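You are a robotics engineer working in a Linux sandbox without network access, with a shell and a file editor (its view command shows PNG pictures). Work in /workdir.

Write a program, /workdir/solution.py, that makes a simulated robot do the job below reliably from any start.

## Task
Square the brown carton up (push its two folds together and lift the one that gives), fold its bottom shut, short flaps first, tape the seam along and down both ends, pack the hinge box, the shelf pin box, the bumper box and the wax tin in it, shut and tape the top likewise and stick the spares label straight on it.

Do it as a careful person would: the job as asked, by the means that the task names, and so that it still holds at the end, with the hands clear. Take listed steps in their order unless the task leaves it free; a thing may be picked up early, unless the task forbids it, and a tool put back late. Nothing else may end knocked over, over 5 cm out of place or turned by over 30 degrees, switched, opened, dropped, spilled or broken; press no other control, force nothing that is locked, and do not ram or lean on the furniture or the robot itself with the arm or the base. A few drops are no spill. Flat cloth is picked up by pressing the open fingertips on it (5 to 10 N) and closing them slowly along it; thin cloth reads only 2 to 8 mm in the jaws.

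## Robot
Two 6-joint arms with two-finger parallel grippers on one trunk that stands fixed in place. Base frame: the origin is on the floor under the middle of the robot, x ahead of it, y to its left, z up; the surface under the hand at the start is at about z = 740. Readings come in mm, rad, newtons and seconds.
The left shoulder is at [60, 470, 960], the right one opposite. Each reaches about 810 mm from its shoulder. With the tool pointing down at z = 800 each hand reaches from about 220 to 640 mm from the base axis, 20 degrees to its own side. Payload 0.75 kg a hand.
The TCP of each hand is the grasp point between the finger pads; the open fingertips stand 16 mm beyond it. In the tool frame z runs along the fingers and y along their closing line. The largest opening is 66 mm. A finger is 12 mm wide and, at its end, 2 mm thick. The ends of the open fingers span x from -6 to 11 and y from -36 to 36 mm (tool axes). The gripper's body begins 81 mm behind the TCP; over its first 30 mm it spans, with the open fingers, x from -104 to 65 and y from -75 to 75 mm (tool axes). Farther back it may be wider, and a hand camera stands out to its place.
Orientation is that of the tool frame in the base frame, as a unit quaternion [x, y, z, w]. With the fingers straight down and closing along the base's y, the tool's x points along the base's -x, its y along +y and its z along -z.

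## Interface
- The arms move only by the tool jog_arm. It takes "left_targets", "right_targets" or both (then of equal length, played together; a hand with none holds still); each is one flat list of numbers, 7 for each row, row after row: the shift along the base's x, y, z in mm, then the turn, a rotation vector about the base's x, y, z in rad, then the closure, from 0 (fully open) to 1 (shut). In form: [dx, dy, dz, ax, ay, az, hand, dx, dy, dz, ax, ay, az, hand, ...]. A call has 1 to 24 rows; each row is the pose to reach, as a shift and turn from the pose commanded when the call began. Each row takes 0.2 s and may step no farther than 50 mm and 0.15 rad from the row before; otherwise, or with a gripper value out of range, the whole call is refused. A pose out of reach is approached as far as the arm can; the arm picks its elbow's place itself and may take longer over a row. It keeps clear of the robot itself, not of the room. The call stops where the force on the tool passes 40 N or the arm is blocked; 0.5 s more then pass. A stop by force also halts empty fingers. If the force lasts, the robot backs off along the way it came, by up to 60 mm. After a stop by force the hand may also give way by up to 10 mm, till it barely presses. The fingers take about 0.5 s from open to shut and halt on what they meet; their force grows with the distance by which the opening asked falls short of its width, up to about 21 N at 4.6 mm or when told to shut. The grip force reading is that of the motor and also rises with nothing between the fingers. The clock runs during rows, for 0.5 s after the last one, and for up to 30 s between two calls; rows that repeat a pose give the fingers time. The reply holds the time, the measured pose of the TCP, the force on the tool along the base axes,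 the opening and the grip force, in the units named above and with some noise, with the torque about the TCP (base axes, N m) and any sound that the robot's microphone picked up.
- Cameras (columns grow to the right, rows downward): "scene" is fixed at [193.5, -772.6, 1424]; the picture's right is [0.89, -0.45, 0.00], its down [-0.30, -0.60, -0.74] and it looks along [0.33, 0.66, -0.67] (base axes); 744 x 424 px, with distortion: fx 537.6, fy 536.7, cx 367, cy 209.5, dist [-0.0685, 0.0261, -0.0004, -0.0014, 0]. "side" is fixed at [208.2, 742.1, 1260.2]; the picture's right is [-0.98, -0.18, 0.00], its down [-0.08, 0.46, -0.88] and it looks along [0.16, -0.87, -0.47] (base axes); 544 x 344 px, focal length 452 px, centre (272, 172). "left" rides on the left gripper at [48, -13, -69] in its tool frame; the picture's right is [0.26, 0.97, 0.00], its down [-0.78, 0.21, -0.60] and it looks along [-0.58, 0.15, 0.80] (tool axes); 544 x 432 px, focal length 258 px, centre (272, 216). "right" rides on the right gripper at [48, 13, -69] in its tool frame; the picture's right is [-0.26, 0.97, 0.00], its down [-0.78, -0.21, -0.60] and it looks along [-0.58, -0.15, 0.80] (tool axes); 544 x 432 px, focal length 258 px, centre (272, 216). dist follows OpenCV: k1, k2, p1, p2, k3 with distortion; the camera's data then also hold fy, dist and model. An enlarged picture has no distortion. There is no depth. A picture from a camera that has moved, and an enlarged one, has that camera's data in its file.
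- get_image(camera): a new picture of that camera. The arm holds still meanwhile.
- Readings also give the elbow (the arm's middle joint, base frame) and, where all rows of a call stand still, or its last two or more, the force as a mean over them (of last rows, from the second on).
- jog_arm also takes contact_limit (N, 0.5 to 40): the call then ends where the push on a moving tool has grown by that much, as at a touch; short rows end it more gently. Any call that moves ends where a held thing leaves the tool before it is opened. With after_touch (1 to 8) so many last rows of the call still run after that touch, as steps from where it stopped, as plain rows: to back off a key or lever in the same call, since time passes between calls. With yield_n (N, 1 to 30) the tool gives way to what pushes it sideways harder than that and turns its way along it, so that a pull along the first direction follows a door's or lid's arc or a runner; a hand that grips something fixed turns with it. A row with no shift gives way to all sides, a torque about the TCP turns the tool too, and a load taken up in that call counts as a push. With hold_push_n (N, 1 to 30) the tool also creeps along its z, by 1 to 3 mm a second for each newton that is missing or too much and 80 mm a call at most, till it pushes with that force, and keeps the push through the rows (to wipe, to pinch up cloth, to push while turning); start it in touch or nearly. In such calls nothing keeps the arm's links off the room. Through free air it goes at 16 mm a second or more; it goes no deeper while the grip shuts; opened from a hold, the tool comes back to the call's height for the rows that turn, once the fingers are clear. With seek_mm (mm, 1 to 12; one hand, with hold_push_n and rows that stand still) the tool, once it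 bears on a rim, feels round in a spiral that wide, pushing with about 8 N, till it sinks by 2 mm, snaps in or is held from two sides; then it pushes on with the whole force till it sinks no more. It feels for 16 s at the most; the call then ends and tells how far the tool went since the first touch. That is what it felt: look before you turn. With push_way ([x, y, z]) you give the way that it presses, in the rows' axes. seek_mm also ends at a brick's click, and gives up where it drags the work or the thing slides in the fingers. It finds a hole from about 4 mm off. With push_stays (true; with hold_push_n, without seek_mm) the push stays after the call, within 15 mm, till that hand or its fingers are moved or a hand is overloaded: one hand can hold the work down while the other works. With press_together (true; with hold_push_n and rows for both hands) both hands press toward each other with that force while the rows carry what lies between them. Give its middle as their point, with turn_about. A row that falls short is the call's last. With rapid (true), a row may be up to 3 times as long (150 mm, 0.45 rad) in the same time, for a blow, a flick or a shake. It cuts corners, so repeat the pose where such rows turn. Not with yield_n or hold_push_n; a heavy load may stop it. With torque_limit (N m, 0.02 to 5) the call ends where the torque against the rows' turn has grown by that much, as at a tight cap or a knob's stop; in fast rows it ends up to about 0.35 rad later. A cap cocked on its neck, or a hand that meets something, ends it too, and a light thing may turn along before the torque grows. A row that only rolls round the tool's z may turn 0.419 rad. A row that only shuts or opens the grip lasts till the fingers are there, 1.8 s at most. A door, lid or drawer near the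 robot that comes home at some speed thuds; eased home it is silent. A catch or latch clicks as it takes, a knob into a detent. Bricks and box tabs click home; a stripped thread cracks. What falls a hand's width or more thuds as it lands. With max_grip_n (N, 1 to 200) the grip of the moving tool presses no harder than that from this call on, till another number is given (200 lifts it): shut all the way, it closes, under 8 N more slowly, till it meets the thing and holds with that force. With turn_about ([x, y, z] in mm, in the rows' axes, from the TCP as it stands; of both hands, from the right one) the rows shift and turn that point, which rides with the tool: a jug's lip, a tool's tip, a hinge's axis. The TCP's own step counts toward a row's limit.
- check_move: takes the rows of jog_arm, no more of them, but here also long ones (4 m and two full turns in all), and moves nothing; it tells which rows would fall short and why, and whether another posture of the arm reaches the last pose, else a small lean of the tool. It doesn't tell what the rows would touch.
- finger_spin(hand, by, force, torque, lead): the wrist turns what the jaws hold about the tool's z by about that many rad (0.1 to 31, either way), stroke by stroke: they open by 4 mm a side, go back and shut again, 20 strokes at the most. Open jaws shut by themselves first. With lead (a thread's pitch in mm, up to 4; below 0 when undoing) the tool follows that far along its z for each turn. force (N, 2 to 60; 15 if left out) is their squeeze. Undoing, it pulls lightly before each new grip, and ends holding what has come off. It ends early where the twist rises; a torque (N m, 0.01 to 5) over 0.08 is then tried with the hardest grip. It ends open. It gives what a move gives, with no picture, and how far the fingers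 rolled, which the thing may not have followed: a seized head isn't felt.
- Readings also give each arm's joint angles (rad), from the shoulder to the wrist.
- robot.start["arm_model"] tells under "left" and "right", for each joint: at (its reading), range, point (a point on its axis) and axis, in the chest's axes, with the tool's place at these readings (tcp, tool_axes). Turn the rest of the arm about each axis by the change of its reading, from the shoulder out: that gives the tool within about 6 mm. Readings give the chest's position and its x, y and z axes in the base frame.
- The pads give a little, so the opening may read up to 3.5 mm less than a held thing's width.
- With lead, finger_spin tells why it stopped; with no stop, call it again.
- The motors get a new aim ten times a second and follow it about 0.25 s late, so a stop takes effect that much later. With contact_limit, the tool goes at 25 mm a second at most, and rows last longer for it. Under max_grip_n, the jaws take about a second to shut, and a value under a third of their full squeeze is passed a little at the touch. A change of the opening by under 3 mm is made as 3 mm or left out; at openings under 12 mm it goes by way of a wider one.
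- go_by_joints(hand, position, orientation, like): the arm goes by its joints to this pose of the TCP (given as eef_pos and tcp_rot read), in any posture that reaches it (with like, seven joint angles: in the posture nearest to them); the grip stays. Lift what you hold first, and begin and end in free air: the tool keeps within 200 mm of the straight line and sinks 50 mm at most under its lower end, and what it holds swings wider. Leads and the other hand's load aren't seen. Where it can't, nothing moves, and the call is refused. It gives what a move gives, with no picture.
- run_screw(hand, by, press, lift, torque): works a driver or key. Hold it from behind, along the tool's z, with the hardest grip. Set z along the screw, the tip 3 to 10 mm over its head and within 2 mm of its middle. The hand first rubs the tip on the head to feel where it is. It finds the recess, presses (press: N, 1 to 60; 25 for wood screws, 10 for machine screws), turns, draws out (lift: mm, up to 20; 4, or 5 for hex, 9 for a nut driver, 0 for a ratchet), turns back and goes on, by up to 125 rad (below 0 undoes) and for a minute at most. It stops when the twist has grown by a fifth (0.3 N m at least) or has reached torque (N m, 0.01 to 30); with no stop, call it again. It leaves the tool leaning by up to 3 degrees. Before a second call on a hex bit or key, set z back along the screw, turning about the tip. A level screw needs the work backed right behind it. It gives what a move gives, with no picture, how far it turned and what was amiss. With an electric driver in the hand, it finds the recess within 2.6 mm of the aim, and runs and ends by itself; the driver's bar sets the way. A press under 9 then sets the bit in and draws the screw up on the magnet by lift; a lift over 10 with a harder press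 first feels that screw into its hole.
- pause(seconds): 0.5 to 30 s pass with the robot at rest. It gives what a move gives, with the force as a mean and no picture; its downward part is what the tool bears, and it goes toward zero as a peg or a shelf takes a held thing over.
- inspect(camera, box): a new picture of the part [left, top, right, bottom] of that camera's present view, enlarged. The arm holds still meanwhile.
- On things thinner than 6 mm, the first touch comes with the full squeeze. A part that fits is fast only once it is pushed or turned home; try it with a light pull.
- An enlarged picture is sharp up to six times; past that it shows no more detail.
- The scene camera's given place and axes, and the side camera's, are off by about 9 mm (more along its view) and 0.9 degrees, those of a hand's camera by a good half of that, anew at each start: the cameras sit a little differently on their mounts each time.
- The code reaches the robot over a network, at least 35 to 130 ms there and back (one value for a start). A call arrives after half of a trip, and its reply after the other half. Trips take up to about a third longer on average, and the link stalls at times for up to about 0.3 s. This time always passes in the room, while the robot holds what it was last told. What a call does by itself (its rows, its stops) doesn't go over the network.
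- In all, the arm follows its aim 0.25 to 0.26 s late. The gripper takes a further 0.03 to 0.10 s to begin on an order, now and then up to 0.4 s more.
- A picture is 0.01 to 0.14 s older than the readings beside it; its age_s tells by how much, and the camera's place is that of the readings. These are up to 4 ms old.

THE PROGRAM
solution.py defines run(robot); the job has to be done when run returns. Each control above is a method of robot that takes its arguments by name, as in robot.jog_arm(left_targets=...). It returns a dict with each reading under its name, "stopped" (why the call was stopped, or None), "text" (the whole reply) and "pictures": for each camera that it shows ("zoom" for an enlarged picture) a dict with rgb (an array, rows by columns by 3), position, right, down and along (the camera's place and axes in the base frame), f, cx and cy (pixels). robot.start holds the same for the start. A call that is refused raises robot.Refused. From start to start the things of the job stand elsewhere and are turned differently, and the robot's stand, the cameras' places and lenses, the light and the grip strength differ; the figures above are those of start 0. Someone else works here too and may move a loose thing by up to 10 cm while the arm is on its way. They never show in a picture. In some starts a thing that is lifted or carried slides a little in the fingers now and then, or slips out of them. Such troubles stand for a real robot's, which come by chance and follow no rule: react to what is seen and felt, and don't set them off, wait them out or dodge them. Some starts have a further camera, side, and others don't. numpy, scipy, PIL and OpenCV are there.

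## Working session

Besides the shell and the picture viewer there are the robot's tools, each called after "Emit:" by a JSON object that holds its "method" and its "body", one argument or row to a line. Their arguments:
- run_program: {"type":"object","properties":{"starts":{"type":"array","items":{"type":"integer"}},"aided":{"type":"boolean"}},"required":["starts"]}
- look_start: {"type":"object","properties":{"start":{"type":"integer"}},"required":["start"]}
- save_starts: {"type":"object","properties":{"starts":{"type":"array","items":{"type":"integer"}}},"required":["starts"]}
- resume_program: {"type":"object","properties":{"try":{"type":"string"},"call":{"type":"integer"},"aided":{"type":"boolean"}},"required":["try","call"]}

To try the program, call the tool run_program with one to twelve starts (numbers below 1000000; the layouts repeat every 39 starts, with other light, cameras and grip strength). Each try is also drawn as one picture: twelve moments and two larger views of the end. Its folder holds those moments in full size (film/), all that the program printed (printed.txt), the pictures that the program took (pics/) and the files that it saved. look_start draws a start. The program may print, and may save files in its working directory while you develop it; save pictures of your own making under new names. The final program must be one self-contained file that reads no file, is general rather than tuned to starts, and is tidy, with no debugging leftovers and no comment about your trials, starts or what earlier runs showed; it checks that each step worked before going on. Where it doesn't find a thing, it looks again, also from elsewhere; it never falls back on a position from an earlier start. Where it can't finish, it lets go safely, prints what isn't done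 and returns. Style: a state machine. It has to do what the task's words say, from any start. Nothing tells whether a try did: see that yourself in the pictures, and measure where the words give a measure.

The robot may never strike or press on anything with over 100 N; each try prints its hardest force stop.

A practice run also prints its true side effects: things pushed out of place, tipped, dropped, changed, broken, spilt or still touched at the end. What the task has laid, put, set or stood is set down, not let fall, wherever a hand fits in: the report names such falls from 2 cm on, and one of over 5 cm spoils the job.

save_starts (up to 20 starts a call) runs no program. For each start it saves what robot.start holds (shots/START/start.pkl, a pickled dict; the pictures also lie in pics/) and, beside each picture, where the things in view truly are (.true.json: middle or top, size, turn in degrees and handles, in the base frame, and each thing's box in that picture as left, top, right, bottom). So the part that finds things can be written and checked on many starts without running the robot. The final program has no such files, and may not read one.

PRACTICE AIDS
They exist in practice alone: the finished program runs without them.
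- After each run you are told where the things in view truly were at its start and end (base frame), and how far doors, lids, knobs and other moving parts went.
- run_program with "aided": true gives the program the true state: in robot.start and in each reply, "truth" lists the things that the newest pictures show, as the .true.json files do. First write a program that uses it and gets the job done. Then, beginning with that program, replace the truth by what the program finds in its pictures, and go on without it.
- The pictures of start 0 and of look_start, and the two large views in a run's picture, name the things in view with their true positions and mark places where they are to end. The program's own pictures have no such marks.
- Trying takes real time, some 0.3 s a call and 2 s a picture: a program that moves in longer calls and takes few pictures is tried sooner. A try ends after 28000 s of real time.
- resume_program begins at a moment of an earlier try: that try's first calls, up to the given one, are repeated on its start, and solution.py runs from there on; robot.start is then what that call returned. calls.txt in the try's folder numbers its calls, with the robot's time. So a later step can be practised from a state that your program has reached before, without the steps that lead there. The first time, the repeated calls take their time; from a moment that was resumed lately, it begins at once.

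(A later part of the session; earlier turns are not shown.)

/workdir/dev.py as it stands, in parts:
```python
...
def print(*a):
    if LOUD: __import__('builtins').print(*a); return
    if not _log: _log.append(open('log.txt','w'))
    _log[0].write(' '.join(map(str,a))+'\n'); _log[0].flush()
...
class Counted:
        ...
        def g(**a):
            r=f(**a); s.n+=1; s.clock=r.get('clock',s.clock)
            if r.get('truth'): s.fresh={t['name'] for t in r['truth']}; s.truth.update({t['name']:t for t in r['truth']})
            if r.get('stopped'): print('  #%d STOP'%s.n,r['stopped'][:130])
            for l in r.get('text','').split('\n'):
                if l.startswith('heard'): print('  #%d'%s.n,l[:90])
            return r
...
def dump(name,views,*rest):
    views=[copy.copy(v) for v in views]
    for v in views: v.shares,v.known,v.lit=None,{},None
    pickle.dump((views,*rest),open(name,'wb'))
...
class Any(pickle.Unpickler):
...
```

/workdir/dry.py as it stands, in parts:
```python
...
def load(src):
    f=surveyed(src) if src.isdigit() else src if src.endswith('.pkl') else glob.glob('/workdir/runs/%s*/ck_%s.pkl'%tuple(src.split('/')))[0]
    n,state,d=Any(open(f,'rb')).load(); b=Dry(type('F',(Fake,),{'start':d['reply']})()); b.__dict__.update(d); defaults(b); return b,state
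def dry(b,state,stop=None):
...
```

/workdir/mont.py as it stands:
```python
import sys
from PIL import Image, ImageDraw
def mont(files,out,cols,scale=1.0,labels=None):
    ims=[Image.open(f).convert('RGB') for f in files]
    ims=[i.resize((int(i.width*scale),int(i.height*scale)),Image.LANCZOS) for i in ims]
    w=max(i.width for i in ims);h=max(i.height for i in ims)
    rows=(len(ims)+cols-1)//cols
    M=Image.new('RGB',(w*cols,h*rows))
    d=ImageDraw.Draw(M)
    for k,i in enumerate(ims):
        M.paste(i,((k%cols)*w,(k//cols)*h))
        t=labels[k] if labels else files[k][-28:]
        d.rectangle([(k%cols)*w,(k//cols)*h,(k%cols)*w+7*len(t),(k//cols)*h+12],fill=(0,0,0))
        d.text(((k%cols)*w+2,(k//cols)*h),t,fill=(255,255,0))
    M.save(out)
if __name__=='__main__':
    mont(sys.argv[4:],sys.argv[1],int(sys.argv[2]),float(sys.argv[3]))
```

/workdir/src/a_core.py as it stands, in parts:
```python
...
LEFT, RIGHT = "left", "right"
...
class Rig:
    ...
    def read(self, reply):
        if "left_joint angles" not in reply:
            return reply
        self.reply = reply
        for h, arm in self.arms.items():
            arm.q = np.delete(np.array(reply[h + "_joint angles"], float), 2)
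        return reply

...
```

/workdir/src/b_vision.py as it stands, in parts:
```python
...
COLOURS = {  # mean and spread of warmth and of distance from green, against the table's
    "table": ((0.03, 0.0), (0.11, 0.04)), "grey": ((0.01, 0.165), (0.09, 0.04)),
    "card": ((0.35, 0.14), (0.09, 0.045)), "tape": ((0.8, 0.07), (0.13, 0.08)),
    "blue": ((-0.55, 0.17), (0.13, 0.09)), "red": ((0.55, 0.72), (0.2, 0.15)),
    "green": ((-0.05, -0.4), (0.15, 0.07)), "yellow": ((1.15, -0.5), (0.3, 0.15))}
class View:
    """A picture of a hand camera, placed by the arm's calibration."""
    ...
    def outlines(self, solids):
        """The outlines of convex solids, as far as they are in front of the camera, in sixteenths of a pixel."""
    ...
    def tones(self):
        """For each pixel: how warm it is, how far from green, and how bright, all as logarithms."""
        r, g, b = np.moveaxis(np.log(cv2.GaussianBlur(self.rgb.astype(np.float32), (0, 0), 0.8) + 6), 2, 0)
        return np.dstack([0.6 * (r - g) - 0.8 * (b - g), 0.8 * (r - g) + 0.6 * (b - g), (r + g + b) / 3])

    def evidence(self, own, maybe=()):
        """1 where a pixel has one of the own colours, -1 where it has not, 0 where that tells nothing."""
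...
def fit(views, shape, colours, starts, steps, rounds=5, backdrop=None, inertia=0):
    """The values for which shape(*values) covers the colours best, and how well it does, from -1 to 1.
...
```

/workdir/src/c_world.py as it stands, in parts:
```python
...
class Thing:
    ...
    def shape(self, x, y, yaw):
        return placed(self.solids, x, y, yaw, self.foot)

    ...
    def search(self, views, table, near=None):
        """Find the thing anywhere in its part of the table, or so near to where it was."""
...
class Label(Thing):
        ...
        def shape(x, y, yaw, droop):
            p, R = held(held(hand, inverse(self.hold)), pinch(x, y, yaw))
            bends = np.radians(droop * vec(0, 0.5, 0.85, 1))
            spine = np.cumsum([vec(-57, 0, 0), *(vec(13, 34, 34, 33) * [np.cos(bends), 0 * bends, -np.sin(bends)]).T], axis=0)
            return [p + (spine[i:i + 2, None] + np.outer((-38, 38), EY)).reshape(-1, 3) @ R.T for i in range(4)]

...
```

```bash
cd /workdir && cat tr.sh; grep -n "lay_tape" runs/117_start60/log.txt | head -4; grep "lay_tape" runs/117_start60/trace.txt | head -30 | cut -c1-200; echo; grep "lay_tape" runs/117_start83/trace.txt | head -20 | cut -c1-200
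```

```text
#!/bin/bash
# tr.sh RUN START FROM TO [WIDTH]
awk -v a=$3 -v b=$4 '{ n=substr($1,2)+0; if (n>=a && n<=b) print }' /workdir/runs/$1_start$2*/trace.txt | cut -c1-${5:-170}
35:== #187 t=390 cpu 39 lay_tape
61:== #259 t=520 cpu 42 lay_tape
90:== #318 t=633 cpu 47 lay_tape
114:== #392 t=769 cpu 50 lay_tape
#189 lay_tape r[364,-541,1082] e[1,-2,6] F[4,-4,-3] o22 c[341, -158, 876] y1.9 bBf=90 fBf=90 lBf=91 lw=92 rBf=93 red t[349,-511,1028] y93 t89
#190 lay_tape l[345,-88,946] e[1,1,2] F[3,-4,14] o66 c[341, -158, 876] y1.9 bBf=90 fBf=90 lBf=91 lw=92 rBf=93 red t[349,-511,1027] y93 t89
#192 lay_tape r[364,-538,896] e[1,1,-1] F[-1,4,-1] o22 c[341, -158, 876] y1.9 bBf=90 fBf=90 lBf=91 lw=92 rBf=93 red t[349,-483,866] y94 t91
#193 lay_tape r[362,-509,897] e[-1,0,0] F[2,-2,-8] o22 c[341, -158, 876] y1.9 bBf=90 fBf=90 lBf=91 lw=92 rBf=93 red t[346,-454,868] y95 t90
#194 lay_tape r[363,-498,898] e[0,2,1] F[1,-7,-9] o22 c[341, -158, 876] y1.9 bBf=90 fBf=90 lBf=91 lw=92 rBf=93 red t[347,-442,868] y95 t90
#195 lay_tape r[362,-496,903] e[0,4,1] F[3,-5,-9] o22 c[341, -157, 876] y1.9 bBf=90 fBf=90 lBf=91 lw=92 rBf=93 red t[346,-442,872] y95 t90
#196 lay_tape r[363,-495,899] e[0,4,2] F[2,-7,-5] o22 c[341, -156, 876] y1.9 bBf=90 fBf=90 lBf=91 lw=92 rBf=93 red t[347,-441,868] y95 t90
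#197 lay_tape r[363,-495,903] e[0,5,1] F[2,-5,-8] o22 c[341, -156, 876] y1.9 bBf=90 fBf=90 lBf=91 lw=92 rBf=93 red t[346,-440,873] y95 t90
#198 lay_tape r[363,-494,898] e[0,6,1] F[2,-8,-5] o22 c[341, -156, 876] y1.9 bBf=90 fBf=90 lBf=91 lw=92 rBf=93 red t[346,-439,868] y96 t90
#199 lay_tape r[363,-493,902] e[0,7,0] F[1,-5,-7] o22 c[341, -155, 876] y1.8 bBf=90 fBf=90 lBf=91 lw=91 rBf=93 red t[345,-438,872] y96 t90
#200 lay_tape r[363,-494,912] e[0,6,0] F[2,-3,-7] o22 c[341, -155, 876] y1.8 bBf=90 fBf=90 lBf=91 lw=91 rBf=93 red t[346,-439,881] y96 t90
#201 lay_tape r[363,-493,917] e[0,6,0] F[2,-4,-10] o22 c[341, -155, 876] y1.8 bBf=90 fBf=90 lBf=91 lw=91 rBf=93 red t[345,-439,887] y96 t90
#202 lay_tape r[362,-492,913] e[0,7,1] F[2,-5,-8] o22 c[341, -155, 876] y1.8 bBf=90 fBf=90 lBf=91 lw=91 rBf=93 red t[345,-438,882] y96 t90
#203 lay_tape r[362,-492,917] e[-1,8,0] F[2,-5,-7] o22 c[341, -155, 876] y1.8 bBf=90 fBf=90 lBf=91 lw=91 rBf=93 red t[345,-438,887] y96 t90
#204 lay_tape r[362,-492,912] e[-1,8,0] F[1,-5,-6] o22 c[341, -154, 876] y1.8 bBf=90 fBf=90 lBf=91 lw=91 rBf=92 red t[345,-438,882] y96 t90
#205 lay_tape r[362,-491,918] e[-1,8,1] F[3,-6,-8] o22 c[341, -154, 876] y1.8 bBf=90 fBf=90 lBf=91 lw=91 rBf=92 red t[345,-437,887] y96 t90
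#206 lay_tape r[363,-493,927] e[0,7,0] F[2,-2,-9] o22 c[341, -154, 876] y1.8 bBf=90 fBf=90 lBf=91 lw=91 rBf=92 red t[345,-438,897] y96 t90
#207 lay_tape r[362,-493,932] e[0,7,0] F[1,-3,-6] o22 c[341, -154, 876] y1.8 bBf=90 fBf=90 lBf=91 lw=91 rBf=92 red t[345,-439,902] y96 t90
#208 lay_tape r[362,-491,928] e[-1,9,1] F[1,-3,-7] o22 c[341, -154, 876] y1.8 bBf=90 fBf=90 lBf=91 lw=91 rBf=92 red t[344,-437,897] y97 t90
#209 lay_tape r[362,-491,932] e[0,8,0] F[2,-5,-9] o22 c[341, -154, 876] y1.8 bBf=90 fBf=90 lBf=91 lw=91 rBf=92 red t[345,-437,902] y97 t90
#210 lay_tape r[362,-491,927] e[-1,9,0] F[3,-6,-7] o22 c[340, -154, 876] y2.1 bBf=90 fBf=90 lBf=91 lw=91 rBf=92 red t[344,-436,896] y97 t90
#211 lay_tape r[363,-491,932] e[0,9,0] F[2,-5,-7] o22 c[340, -154, 876] y2.1 bBf=90 fBf=90 lBf=91 lw=91 rBf=92 red t[345,-437,901] y97 t90
#212 lay_tape r[362,-459,1077] e[0,-1,0] F[-1,-1,-8] o22 c[340, -154, 876] y2.1 bBf=90 fBf=90 lBf=91 lw=91 rBf=92 red t[345,-429,1022] y96 t88
#213 lay_tape r[361,-346,1141] e[2,0,-3] F[-3,-3,-9] o22 c[340, -154, 876] y2.1 bBf=90 fBf=90 lBf=91 lw=91 rBf=92 red t[344,-346,1080] y101 t88
#215 lay_tape r[359,-347,1138] e[0,0,3] F[4,1,0] o22 c[340, -154, 876] y2.1 bBf=90 fBf=90 lBf=91 lw=91 rBf=92 red t[343,-347,1076] y96 t89
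#216 lay_tape r[358,-346,1134] e[-1,1,0] F[4,4,0] o22 c[340, -154, 876] y2.1 bBf=90 fBf=90 lBf=91 lw=91 rBf=92 red t[343,-346,1073] y97 t89
#217 lay_tape r[359,-348,1126] e[-1,-1,-1] F[3,3,2] o22 c[340, -154, 876] y2.1 bBf=90 fBf=90 lBf=91 lw=91 rBf=92 red t[343,-349,1064] y97 t89
#218 lay_tape r[359,-340,1126] e[0,0,-1] F[1,0,3] o22 c[340, -154, 876] y2.1 bBf=90 fBf=90 lBf=91 lw=91 rBf=92 red t[344,-340,1064] y97 t89
#219 lay_tape r[359,-328,1126] e[0,0,-1] F[1,-2,3] o22 c[340, -154, 876] y2.1 bBf=90 fBf=90 lBf=91 lw=91 rBf=92 red t[343,-328,1064] y97 t89
#220 lay_tape r[359,-307,1126] e[0,1,-1] F[1,1,4] o22 c[340, -154, 876] y2.1 bBf=90 fBf=90 lBf=91 lw=91 rBf=92 red t[343,-307,1064] y95 t89

#190 lay_tape r[361,-540,1081] e[0,-2,4] F[4,-3,-3] o22 c[342, -156, 876] y0.0 bBf=90 fBf=90 lBf=93 lw=92 rBf=93 red t[342,-508,1027] y93 t89
#191 lay_tape r[361,-539,1082] e[0,-1,5] F[3,-4,-3] o22 c[342, -156, 876] y0.0 bBf=90 fBf=90 lBf=93 lw=92 rBf=93 red t[342,-508,1027] y93 t89
#192 lay_tape l[345,-87,945] e[-1,0,2] F[2,-3,13] o66 c[342, -156, 876] y0.0 bBf=90 fBf=90 lBf=93 lw=92 rBf=93 red t[341,-507,1027] y93 t89
#194 lay_tape r[362,-536,898] e[1,0,1] F[-1,2,0] o22 c[342, -156, 876] y0.0 bBf=90 fBf=90 lBf=93 lw=92 rBf=93 red t[344,-479,869] y92 t90
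#195 lay_tape r[360,-507,897] e[-1,0,0] F[2,-3,-8] o22 c[342, -156, 876] y0.0 bBf=90 fBf=90 lBf=93 lw=92 rBf=93 red t[342,-450,869] y91 t90
#196 lay_tape r[360,-496,898] e[0,1,1] F[1,-8,-8] o22 c[342, -155, 876] y0.0 bBf=90 fBf=90 lBf=93 lw=92 rBf=93 red t[342,-440,869] y92 t90
#197 lay_tape r[360,-496,913] e[-1,1,1] F[1,-5,-4] o22 c[342, -155, 876] y0.2 bBf=90 fBf=90 lBf=93 lw=92 rBf=93 red t[341,-439,883] y92 t90
#198 lay_tape r[359,-495,917] e[-1,2,0] F[0,-5,-7] o22 c[342, -154, 876] y0.2 bBf=90 fBf=90 lBf=93 lw=92 rBf=93 red t[341,-439,888] y92 t90
#199 lay_tape r[359,-494,913] e[-1,3,1] F[2,-8,-5] o22 c[342, -154, 876] y0.2 bBf=90 fBf=90 lBf=93 lw=92 rBf=93 red t[341,-438,884] y92 t90
#200 lay_tape r[359,-493,917] e[-1,4,-1] F[3,-9,-7] o22 c[342, -154, 876] y0.2 bBf=90 fBf=90 lBf=93 lw=92 rBf=93 red t[340,-437,887] y93 t90
#201 lay_tape r[359,-492,912] e[-1,5,0] F[0,-7,-6] o22 c[342, -153, 876] y0.2 bBf=90 fBf=90 lBf=93 lw=92 rBf=93 red t[340,-436,883] y93 t90
#202 lay_tape r[359,-491,916] e[-1,6,-1] F[2,-7,-8] o22 c[342, -152, 876] y0.2 bBf=90 fBf=90 lBf=93 lw=92 rBf=93 red t[340,-435,887] y93 t90
#203 lay_tape r[359,-492,928] e[-1,5,0] F[1,-4,-6] o22 c[342, -152, 876] y0.2 bBf=90 fBf=90 lBf=93 lw=92 rBf=93 red t[340,-435,898] y93 t90
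#204 lay_tape r[359,-460,1077] e[-1,-1,-1] F[0,-1,-7] o22 c[342, -152, 876] y0.2 bBf=90 fBf=90 lBf=93 lw=92 rBf=93 red t[340,-428,1022] y92 t89
#205 lay_tape r[360,-346,1141] e[1,1,-3] F[-3,-2,-8] o22 c[342, -152, 876] y0.2 bBf=90 fBf=90 lBf=93 lw=92 rBf=93 red t[342,-345,1079] y95 t89
#207 lay_tape r[359,-348,1138] e[0,1,2] F[-1,1,-2] o22 c[342, -152, 876] y0.2 bBf=90 fBf=90 lBf=93 lw=92 rBf=93 red t[339,-348,1076] y99 t88
#208 lay_tape r[360,-350,1135] e[1,-1,-1] F[0,0,-2] o22 c[342, -152, 876] y0.2 bBf=90 fBf=90 lBf=93 lw=92 rBf=93 red t[340,-351,1073] y101 t87
#209 lay_tape r[359,-352,1127] e[0,-3,-2] F[4,1,2] o22 c[342, -152, 876] y0.2 bBf=90 fBf=90 lBf=93 lw=92 rBf=93 red t[339,-352,1065] y101 t87
#210 lay_tape r[357,-342,1127] e[-1,-1,-1] F[0,0,0] o22 c[342, -152, 876] y0.2 bBf=90 fBf=90 lBf=93 lw=92 rBf=93 red t[337,-343,1065] y102 t87
#211 lay_tape r[356,-349,1127] e[-3,0,-2] F[4,3,2] o22 c[342, -152, 876] y0.2 bBf=90 fBf=90 lBf=93 lw=92 rBf=93 red t[335,-349,1064] y102 t87
```

```bash
cd /workdir && cat > t6.py <<'EOF'
import re,glob,sys,numpy as np
for d in sorted(glob.glob('runs/11[67]_start*')):
    L=open(d+'/log.txt').read(); T={int(l.split()[0][1:]):l for l in open(d+'/trace.txt')}
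    rips={int(m) for m in re.findall(r'#(\d+) heard: rip',L)}
    for m in re.finditer(r'== #(\d+) [^\n]*lay_tape\n(.*?)== ',L,re.S):
        H=re.findall(r'#(\d+) hold \[([^\]]*)\] centre err \[([^\]]*)\]',m[2])
        if len(H)<2: continue
        a=int(H[1][0]); rows=[]
        for n in range(a+1,a+26):
            l=T.get(n,'')
            r=re.search(r'r\[(\S+)\] e\[(\S+)\] F\[(\S+)\] o\d+ c\[(\d+), (\S+), (\d+)\] y(\S+) .*red t\[(\S+)\] y(\S+) t(\S+)',l)
            if not r: continue
            p=np.array(eval(r[1])); g=np.array(eval(r[8])); c=np.array([float(r[4]),float(r[5]),float(r[6])])
            if p[2]-c[2]>150: break
            rows.append((n,n in rips,g-c,g-p,float(r[9])-90-float(r[7]),float(r[10]),eval(r[2])))
        rows=[r for r in rows if r[2][1]>-291]
        if not rows or rows[0][2][2]>20: continue
        r=rows[0]
        print(d[5:].replace('_start','/'),a,'sw',H[1][1].split()[3],'g-c',r[2],'g-p',r[3],'toe %.0f tilt %.0f'%r[4:6],''.join('.R'[x[1]] for x in rows),'e',r[6])
EOF
python3 t6.py | awk '{printf "%s\n",$0}' | cut -c1-150 | sort -k1,1 | head -100
```

```text
116/40 204 sw 52.8 g-c [   1. -285.   -8.] g-p [-18  55 -29] toe 6 tilt 91 .................. e (0, 2, 0)
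116/40 279 sw 50. g-c [  -3. -290. -107.] g-p [ -22   90 -167] toe -11 tilt 0 ........... e (1, 0, 2)
116/40 346 sw 51.8 g-c [  -2. -285.  -10.] g-p [-12  56 -30] toe 2 tilt 90 RRR e (3, -3, -1)
116/40 406 sw 50.9 g-c [   0. -285.   -7.] g-p [-11  57 -29] toe 1 tilt 91 RRR e (1, 0, 1)
116/42 218 sw 49.5 g-c [  12. -284.   -9.] g-p [-16  55 -32] toe 2 tilt 94 .RRR e (1, 1, 1)
116/42 307 sw 48.2 g-c [  -2. -285.   -7.] g-p [-11  56 -31] toe 2 tilt 91 RRR e (-1, 0, 3)
116/44 190 sw 49.2 g-c [   8. -284.   -9.] g-p [-16  59 -30] toe -0 tilt 91 RRR e (1, -2, 1)
116/44 271 sw 53. g-c [  -4. -288.   -9.] g-p [-12  62 -29] toe 0 tilt 90 .RRR e (-1, 1, 0)
116/45 198 sw 49.4 g-c [   7. -284.  -10.] g-p [-11  53 -30] toe 0 tilt 91 RRR e (2, -1, 0)
116/45 280 sw 48.2 g-c [  10. -289.  -10.] g-p [-15  55 -29] toe -0 tilt 90 .R.R.....R e (1, 2, -2)
116/47 215 sw 47.1 g-c [   4. -285.  -10.] g-p [-15  51 -33] toe 1 tilt 98 RRR e (2, -1, 2)
116/47 293 sw 46.2 g-c [  -3. -290.  -10.] g-p [-12  52 -32] toe 0 tilt 98 .RRR e (-1, 2, 0)
116/49 197 sw 49. g-c [   7. -285.   -9.] g-p [ -8  56 -30] toe -1 tilt 91 RRR e (1, -1, 0)
116/49 286 sw 51.8 g-c [  -1. -285.   -9.] g-p [-10  57 -30] toe 2 tilt 90 RRR e (1, 1, 0)
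116/50 154 sw 53.2 g-c [   7. -285.   -9.] g-p [ -4  66 -31] toe -2 tilt 91 RRR e (0, -2, 1)
116/50 243 sw 51. g-c [  -2. -285.   -8.] g-p [ -3  65 -30] toe -1 tilt 91 RRR e (1, -1, 0)
116/51 174 sw 46.8 g-c [ -21. -285.  -10.] g-p [ -7  57 -31] toe -4 tilt 91 RRR e (3, -2, 1)
116/51 256 sw 47.5 g-c [  -2. -285.   -9.] g-p [-11  56 -30] toe -1 tilt 90 RRR e (1, -3, 0)
116/52 170 sw 51.4 g-c [   2. -290.  -12.] g-p [ -9  57 -31] toe -0 tilt 91 .RRR e (0, 1, -1)
116/52 251 sw 49.1 g-c [   0. -285.  -11.] g-p [-14  54 -31] toe 0 tilt 91 RRR e (2, -1, 1)
116/56 274 sw 49.2 g-c [ -15. -284.  -10.] g-p [ -5  57 -31] toe -1 tilt 92 R.R..R e (0, 1, 0)
116/56 356 sw 47.4 g-c [   4. -285.   -8.] g-p [-12  54 -32] toe 2 tilt 98 R.R.R e (0, -1, 1)
116/69 189 sw 50.5 g-c [  -1. -289.   -7.] g-p [-22  55 -29] toe 2 tilt 91 .RRR e (-1, 2, 0)
116/69 285 sw 50.5 g-c [  -2. -288.   -8.] g-p [-21  58 -30] toe 2 tilt 90 ..RRR e (-3, 1, 1)
116/72 202 sw 49.5 g-c [   5. -284.   -8.] g-p [-17  56 -30] toe 2 tilt 91 RRR e (1, -4, 1)
116/72 289 sw 49. g-c [  -5. -286.  -11.] g-p [-11  55 -30] toe -1 tilt 90 RRR e (1, -4, 0)
117/108 183 sw 49.8 g-c [   6. -285.   -9.] g-p [-20  55 -29] toe 1 tilt 90 RRR e (0, -3, -1)
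117/108 263 sw 49.6 g-c [  11. -285.   -8.] g-p [-23  53 -30] toe 3 tilt 91 RRR e (1, -1, 1)
117/46 157 sw 48.5 g-c [ -12. -285.   -9.] g-p [ -8  55 -30] toe -2 tilt 91 RRR e (1, 0, 1)
117/46 239 sw 49.9 g-c [  -3. -285.   -9.] g-p [-10  57 -30] toe 0 tilt 91 RRR e (1, -2, 0)
117/48 157 sw 49.2 g-c [  21. -290.   -9.] g-p [-18  53 -29] toe -0 tilt 91 .RRR e (1, 1, 0)
117/48 230 sw 49. g-c [  12. -285.  -11.] g-p [-16  49 -30] toe -0 tilt 91 RRR e (2, -2, -1)
117/53 244 sw 48.5 g-c [  16. -284.  -10.] g-p [-16  56 -31] toe 1 tilt 91 RR.R e (1, 1, 0)
117/53 323 sw 49. g-c [   8. -285.   -9.] g-p [-10  57 -31] toe -1 tilt 91 RRR e (2, -2, 1)
117/54 172 sw 48.4 g-c [  12. -285.   -9.] g-p [-16  51 -31] toe 1 tilt 91 RRR e (1, 2, 2)
117/54 251 sw 49.2 g-c [   0. -285.  -10.] g-p [-12  55 -31] toe -1 tilt 91 RRR e (2, -2, 1)
117/55 212 sw 47.5 g-c [   7. -285.   -9.] g-p [-20  55 -32] toe -2 tilt 91 RRR e (1, -2, 1)
117/55 294 sw 46.1 g-c [  -6. -285.   -8.] g-p [-18  53 -31] toe -2 tilt 92 RRR e (1, -2, 2)
117/58 256 sw 49. g-c [   7. -284.   -8.] g-p [-15  54 -30] toe 2 tilt 91 R.R.R e (0, 3, 1)
117/58 344 sw 49.1 g-c [  -6. -284.   -9.] g-p [-11  54 -30] toe -0 tilt 90 RRR e (-1, 1, 1)
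117/59 172 sw 50.5 g-c [   8. -284.   -8.] g-p [-19  50 -30] toe 2 tilt 91 RRR e (1, -1, 2)
117/59 257 sw 52.6 g-c [  -6. -285.   -9.] g-p [-18  51 -31] toe 3 tilt 90 RRR e (0, 0, 1)
117/60 191 sw 51.6 g-c [   6. -284.   -8.] g-p [-16  56 -30] toe 3 tilt 90 .................. e (0, 2, 1)
117/60 263 sw 48. g-c [   9. -285.   -8.] g-p [-16  56 -31] toe 1 tilt 91 RR.R e (0, 2, 1)
117/60 322 sw 53.5 g-c [   3. -285.   -8.] g-p [-15  55 -30] toe 5 tilt 90 .................. e (0, 3, 0)
117/60 396 sw 50.1 g-c [   5. -284.   -9.] g-p [-15  56 -31] toe 2 tilt 90 RRR e (0, 1, 1)
117/83 193 sw 50. g-c [   0. -285.   -7.] g-p [-18  56 -29] toe 2 tilt 90 R......R e (0, 1, 1)
117/83 292 sw 50.5 g-c [  -1. -285.   -6.] g-p [-17  59 -29] toe 2 tilt 90 R.R...... e (0, 0, 1)
117/84 180 sw 51. g-c [  -4. -285.   -7.] g-p [-17  53 -29] toe 4 tilt 90 R............ e (0, 2, 1)
117/84 276 sw 52.5 g-c [  -8. -285.   -6.] g-p [-18  54 -29] toe 5 tilt 90 .................. e (-1, 2, 2)
117/84 347 sw 51. g-c [  -5. -285.   -8.] g-p [-16  54 -29] toe 3 tilt 90 RRR e (1, 1, -1)
```

```bash
cd /workdir && ls runs/117_start57 runs/117_start57/pics | head -60 | tr '\n' ' '; ./tr.sh 117 57 64 76 200
```

```text
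runs/117_start57: calls.txt ck_102.pkl ck_104.pkl ck_47.pkl ck_65.pkl ck_67.pkl ck_70.pkl ck_74.pkl ck_76.pkl ck_79.pkl ck_81.pkl ck_83.pkl ck_86.pkl ck_88.pkl ck_90.pkl ck_93.pkl ck_97.pkl ck_99.pkl film film.png log.txt pics printed.txt solution.py trace.txt  runs/117_start57/pics: 000_left.json 000_left.png 000_right.json 000_right.png 000_scene.json 000_scene.png 000_side.json 000_side.png 004_left.json 004_left.png 006_left.json 006_left.png 009_left.json 009_left.png 013_left.json 013_left.png 016_left.json 016_left.png 018_left.json 018_left.png 021_left.json 021_left.png 023_left.json 023_left.png 026_left.json 026_left.png 030_left.json 030_left.png 034_right.json 034_right.png 038_right.json 038_right.png #64 clear l[309,139,900] e[-1,-1,2] F[0,0,-3] o62 c[410, -233, 747] y0.0 lw=2 hinge[316,138,760] y0 t0
#66 clear l[418,31,895] e[0,-1,3] F[-9,11,-2] o66 c[410, -233, 747] y0.0 lw=2 hinge[316,138,760] y0 t0
#68 recover l[418,31,895] e[0,0,0] F[-3,2,0] o66 c[410, -233, 747] y0.0 lw=2 wax t[421,31,757] y-32 t0
#69 recover l[394,62,998] e[1,0,-2] F[6,-7,0] o66 c[410, -233, 747] y0.0 lw=2 wax t[421,31,757] y-32 t0
#70 recover l[383,470,1115] e[-2,-2,0] F[6,-1,3] o66 c[410, -233, 747] y0.0 wax t[421,31,757] y-32 t0
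#71 seek l[360,73,993] e[-1,0,3] F[-4,7,-1] o66 c[410, -233, 747] y0.0 lw=2 wax t[421,31,757] y-32 t0
#73 seek l[325,152,947] e[3,2,-2] F[5,-5,-1] o66 c[410, -233, 747] y0.0 lw=2 wax t[421,31,757] y-32 t0
#75 clear l[419,32,895] e[-1,2,3] F[-8,11,-2] o66 c[410, -233, 747] y0.0 lw=2 wax t[421,31,757] y-32 t0
```

```bash
cd /workdir && ls runs/117_start57/pics | grep png | tail -14 | tr '\n' ' '; python3 mont.py v/a.png 3 0.8 $(ls runs/117_start57/pics/*.png | tail -13 | head -6)
```

```text
081_left.png 083_left.png 090_left.png 092_left.png 094_left.png 100_left.png 103_left.png 109_left.png 111_left.png 117_left.png 119_left.png 122_left.png 128_left.png 130_left.png 
```

View /workdir/v/a.png

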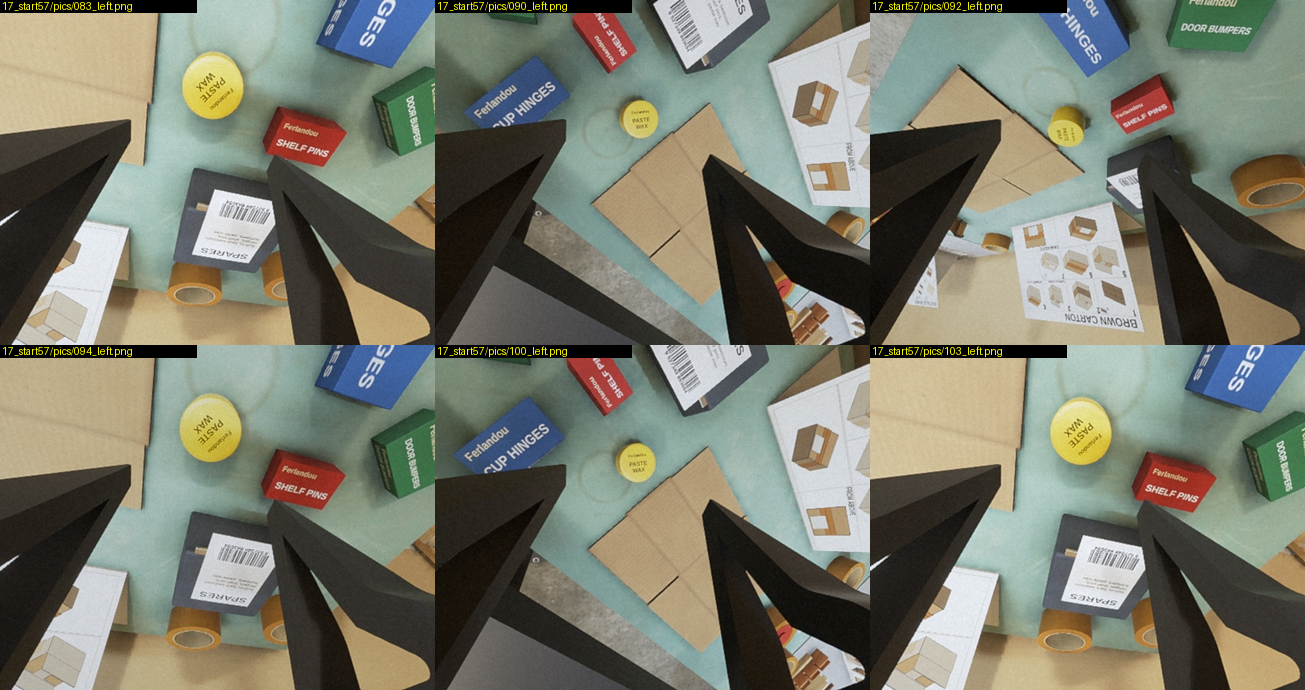

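```bash
cd /workdir && cat > t7.py <<'EOF'
import sys; A=sys.argv[1:]; sys.argv=['x']; exec(open('/workdir/dry.py').read())
b,s=load('117_start57/65')
np.set_printoptions(precision=2)
print(b.arms[LEFT].table_tone,b.arms[RIGHT].table_tone)
for f,(x,y) in (('083',(266,108)),('094',(264,104)),('090',(256,148))):
    rgb=cv2.imread(f'runs/117_start57/pics/{f}_left.png')[...,::-1]
    v=View.__new__(View); v.rgb=rgb; t=v.tones()-b.arms[LEFT].table_tone
    for dx,dy in ((0,-14),(14,0),(-14,8),(0,16)):
        T=t[y+dy,x+dx]; print(f,rgb[y+dy,x+dx],T,{k:round(float((((T[:2]-m)/s_)**2).sum()),1) for k,(m,s_) in COLOURS.items()})
EOF
python3 t7.py
```

```text
[-0.04 -0.17  5.04] [-0.02 -0.18  5.13]
083 [158 147  58] [ 0.66 -0.21 -0.1 ] {'table': 59.4, 'grey': 138.5, 'card': 71.4, 'tape': 13.3, 'blue': 103.6, 'red': 38.6, 'green': 29.6, 'yellow': 6.5}
083 [224 208  92] [ 0.7  -0.24  0.1 ] {'table': 72.0, 'grey': 159.5, 'card': 85.1, 'tape': 15.2, 'blue': 112.9, 'red': 41.2, 'green': 30.5, 'yellow': 5.3}
083 [222 206  78] [ 0.81 -0.31  0.05] {'table': 110.4, 'grey': 220.1, 'card': 126.3, 'tape': 22.7, 'blue': 137.5, 'red': 48.9, 'green': 34.2, 'yellow': 2.9}
083 [219 200  62] [ 0.97 -0.42 -0.05] {'table': 182.3, 'grey': 326.5, 'card': 201.3, 'tape': 38.8, 'blue': 180.0, 'red': 62.0, 'green': 46.7, 'yellow': 0.6}
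094 [203 193 115] [ 0.51 -0.11  0.01] {'table': 26.9, 'grey': 78.9, 'card': 34.6, 'tape': 10.2, 'blue': 76.3, 'red': 30.8, 'green': 30.8, 'yellow': 11.2}
094 [204 191  91] [ 0.63 -0.2   0.05] {'table': 54.4, 'grey': 130.2, 'card': 66.4, 'tape': 13.0, 'blue': 99.1, 'red': 37.7, 'green': 28.8, 'yellow': 7.0}
094 [206 194  77] [ 0.79 -0.31 -0.03] {'table': 107.6, 'grey': 215.8, 'card': 123.7, 'tape': 22.6, 'blue': 134.3, 'red': 48.6, 'green': 32.8, 'yellow': 3.1}
094 [202 182  59] [ 0.94 -0.39 -0.12] {'table': 163.7, 'grey': 299.6, 'card': 181.9, 'tape': 34.2, 'blue': 170.3, 'red': 58.6, 'green': 43.7, 'yellow': 1.0}
090 [206 194  86] [ 0.7  -0.25  0.02] {'table': 76.9, 'grey': 167.6, 'card': 91.0, 'tape': 16.7, 'blue': 114.9, 'red': 42.5, 'green': 29.8, 'yellow': 5.0}
090 [206 195  86] [ 0.69 -0.24  0.03] {'table': 73.0, 'grey': 161.4, 'card': 87.1, 'tape': 16.3, 'blue': 111.6, 'red': 41.8, 'green': 29.0, 'yellow': 5.3}
090 [208 195 111] [ 0.51 -0.11  0.11] {'table': 26.1, 'grey': 77.0, 'card': 33.3, 'tape': 10.0, 'blue': 75.8, 'red': 30.5, 'green': 31.3, 'yellow': 11.4}
090 [209 199 106] [ 0.55 -0.16  0.1 ] {'table': 37.4, 'grey': 100.2, 'card': 48.0, 'tape': 11.6, 'blue': 84.7, 'red': 34.0, 'green': 28.2, 'yellow': 9.3}
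```

```bash
cd /workdir && cat runs/117_start57/pics/083_left.json | head -c 600; cat > t7.py <<'EOF'
import sys; A=sys.argv[1:]; sys.argv=['x']; exec(open('/workdir/dry.py').read())
import json
b,s=load('117_start57/67')
np.set_printoptions(precision=2)
def pic(f):
    d=json.load(open(f+'.json')); d={k:np.array(v) if isinstance(v,list) else v for k,v in d.items()}; d['rgb']=cv2.imread(f+'.png')[...,::-1].copy(); return d
v=View(b.arms[LEFT],pic('runs/117_start57/pics/083_left'),66); g=b.goods[1]
print(g.place,g.foot,fit([v],g.shape,g.colours,[g.place],(5,5,0)))
e=v.evidence(*g.colours); im=v.rgb.copy()
for o in v.outlines(g.shape(*g.place)): cv2.polylines(im,[o],True,(255,0,0),1,shift=4)
cv2.imwrite('v/a.png',np.hstack([im[...,::-1],np.dstack([e*127+128]*3).astype(np.uint8)]))
EOF
python3 t7.py
```

```text
{"position": [370.7, 13.2, 961.1], "right": [-0.28, 0.96, -0.0086], "down": [0.7565, 0.2262, 0.6136], "along": [0.591, 0.1653, -0.7895], "f": 257.8, "cx": 272.0, "cy": 216.0, "age_s": 0.032}[417.62  32.38   0.  ] 740.0 (array([419.19,  33.  ,   0.  ]), np.float64(0.437367320578554))
```

View /workdir/v/a.png

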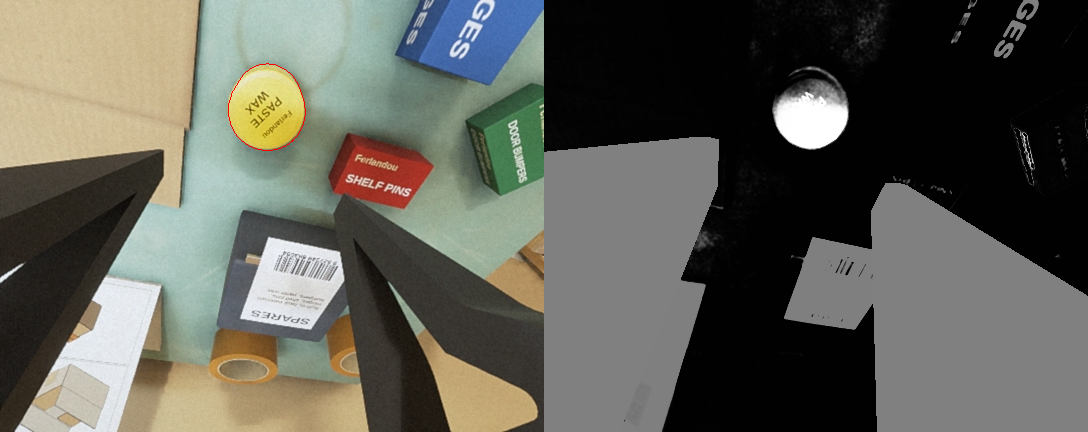

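```bash
cd /workdir && cat > t8.py <<'EOF'
import sys; A=sys.argv[1:]; sys.argv=['x']; exec(open('/workdir/dry.py').read())
np.set_printoptions(precision=2)
out={c:[] for c in ('blue','red','green','yellow')}; worst={c:[] for c in out}
for d in sorted(glob.glob('runs/11[67]_start*')):
    ck=sorted(glob.glob(d+'/ck_*.pkl'))[0]; arms=Any(open(ck,'rb')).load()[2]['arms']
    for f in sorted(glob.glob(d+'/pics/*_left.png')+glob.glob(d+'/pics/*_right.png'))[::2]:
        h=LEFT if 'left' in f else RIGHT
        v=View.__new__(View); v.rgb=cv2.imread(f)[...,::-1]; v.arm=arms[h]; v.shares=None; v.known={}; v.hidden=np.zeros(v.rgb.shape[:2],bool)
        t=None
        for c in out:
            e=v.evidence((c,),('white',)); m=cv2.morphologyEx((e>.6).astype(np.uint8),cv2.MORPH_OPEN,np.ones((3,3)))
            n,lab,st,_=cv2.connectedComponentsWithStats(cv2.dilate(m,np.ones((7,7))))
            for k in range(1,n):
                if not 1500<st[k,4]<30000: continue
                P=np.argwhere((lab==k)&(m>0))[:,::-1].astype(np.int32); M=np.zeros_like(m); cv2.fillConvexPoly(M,cv2.convexHull(P),1); M=(cv2.erode(M,np.ones((3,3)))>0)&(v.lit>.9)
                if M.sum()<500: continue
                if t is None: t=v.tones()-v.arm.table_tone
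                out[c].append(t[M][::11]); worst[c].append((float(e[M].sum()/np.abs(e[M]).sum()),f,st[k,:4].tolist(),np.median(t[M],0)))
pickle.dump((out,worst),open('v/tones.pkl','wb'))
EOF
time python3 t8.py; cat > t9.py <<'EOF'
import pickle,numpy as np,cv2
out,worst=pickle.load(open('v/tones.pkl','rb'))
im=np.zeros((700,1000,3),np.uint8); col=dict(blue=(255,80,0),red=(0,0,255),green=(0,255,0),yellow=(0,255,255))
for c,L in out.items():
    T=np.vstack(L); H=np.histogram2d(T[:,1],T[:,0],(700,1000),((-.9,1.2),(-1.1,1.9)))[0]; H=cv2.GaussianBlur(H,(0,0),1.5); H=np.clip(np.log1p(H*3)/np.log1p(H.max()*3),0,1)
    im=np.maximum(im,(H[...,None]*col[c]).astype(np.uint8))
C={"table": ((0.03, 0.0), (0.11, 0.04)), "grey": ((0.01, 0.165), (0.09, 0.04)),"card": ((0.35, 0.14), (0.09, 0.045)), "tape": ((0.8, 0.07), (0.13, 0.08)),"blue": ((-0.55, 0.17), (0.13, 0.09)), "red": ((0.55, 0.72), (0.2, 0.15)),"green": ((-0.05, -0.4), (0.15, 0.07)), "yellow": ((1.15, -0.5), (0.3, 0.15))}
for k,(m,s) in C.items():
    p=(int((m[0]+1.1)*333.3),int((m[1]+.9)*333.3)); cv2.ellipse(im,p,(int(s[0]*333),int(s[1]*333)),0,0,360,(255,255,255)); cv2.putText(im,k,p,0,.4,(255,255,255))
for x in np.arange(-1,1.9,.5): cv2.putText(im,'%.1f'%x,(int((x+1.1)*333.3),690),0,.4,(255,255,255))
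for y in np.arange(-.8,1.2,.4): cv2.putText(im,'%.1f'%y,(0,int((y+.9)*333.3)),0,.4,(255,255,255))
cv2.imwrite('v/a.png',im)
EOF
python3 t9.py
```

```text
real	4m14.983s
user	4m10.847s
sys	0m6.385s
```

View /workdir/v/a.png

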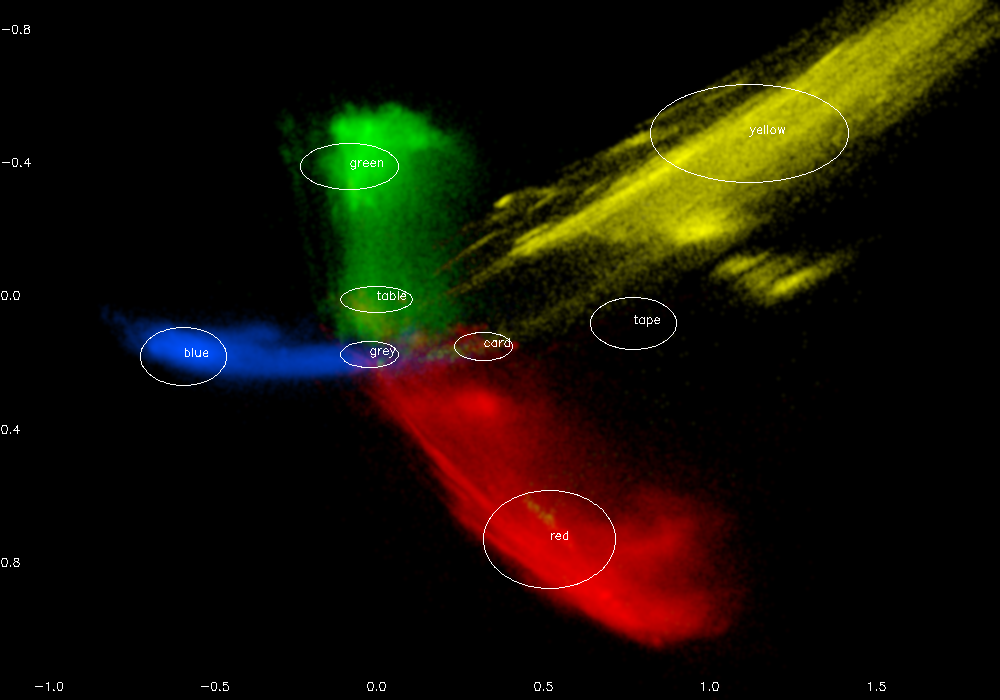

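```bash
cd /workdir && cat > t9.py <<'EOF'
import pickle,numpy as np,cv2
out,worst=pickle.load(open('v/tones.pkl','rb'))
def crop(w):
    q,f,(x,y,a,b),t=w; im=cv2.imread(f); cx,cy,r=x+a//2,y+b//2,max(a,b)//2+15
    im=cv2.resize(cv2.copyMakeBorder(im,300,300,300,300,0)[cy-r+300:cy+r+300,cx-r+300:cx+r+300],(130,130)); cv2.putText(im,'%s %.2f'%(f.split('start')[1].split('/')[0],q),(0,10),0,.4,(255,255,255)); cv2.putText(im,'%.2f %.2f'%tuple(t[:2]),(0,125),0,.4,(255,255,255)); return im
rows=[]
Y=worst['yellow']
for sel in ([w for w in Y if w[3][0]>1 and w[3][1]>-.12],[w for w in Y if .85<w[3][0]<1.1 and -.26<w[3][1]<-.13]):
    print(len(sel),len(Y)); rows.append(np.hstack([crop(sel[i]) for i in np.linspace(0,len(sel)-1,10).astype(int)]))
for c,L in worst.items():
    L=sorted(L,key=lambda w:w[0]); print(c,len(L),np.percentile([w[0] for w in L],(1,3,10,50)).round(2)); rows.append(np.hstack([crop(w) for w in L[:40:4]]))
cv2.imwrite('v/a.png',np.vstack(rows))
EOF
python3 t9.py
```

```text
20 376
76 376
blue 369 [0.26 0.43 0.69 0.97]
red 1019 [0.34 0.54 0.77 1.  ]
green 431 [0.31 0.46 0.56 0.72]
yellow 376 [0.5  0.62 0.67 1.  ]
```

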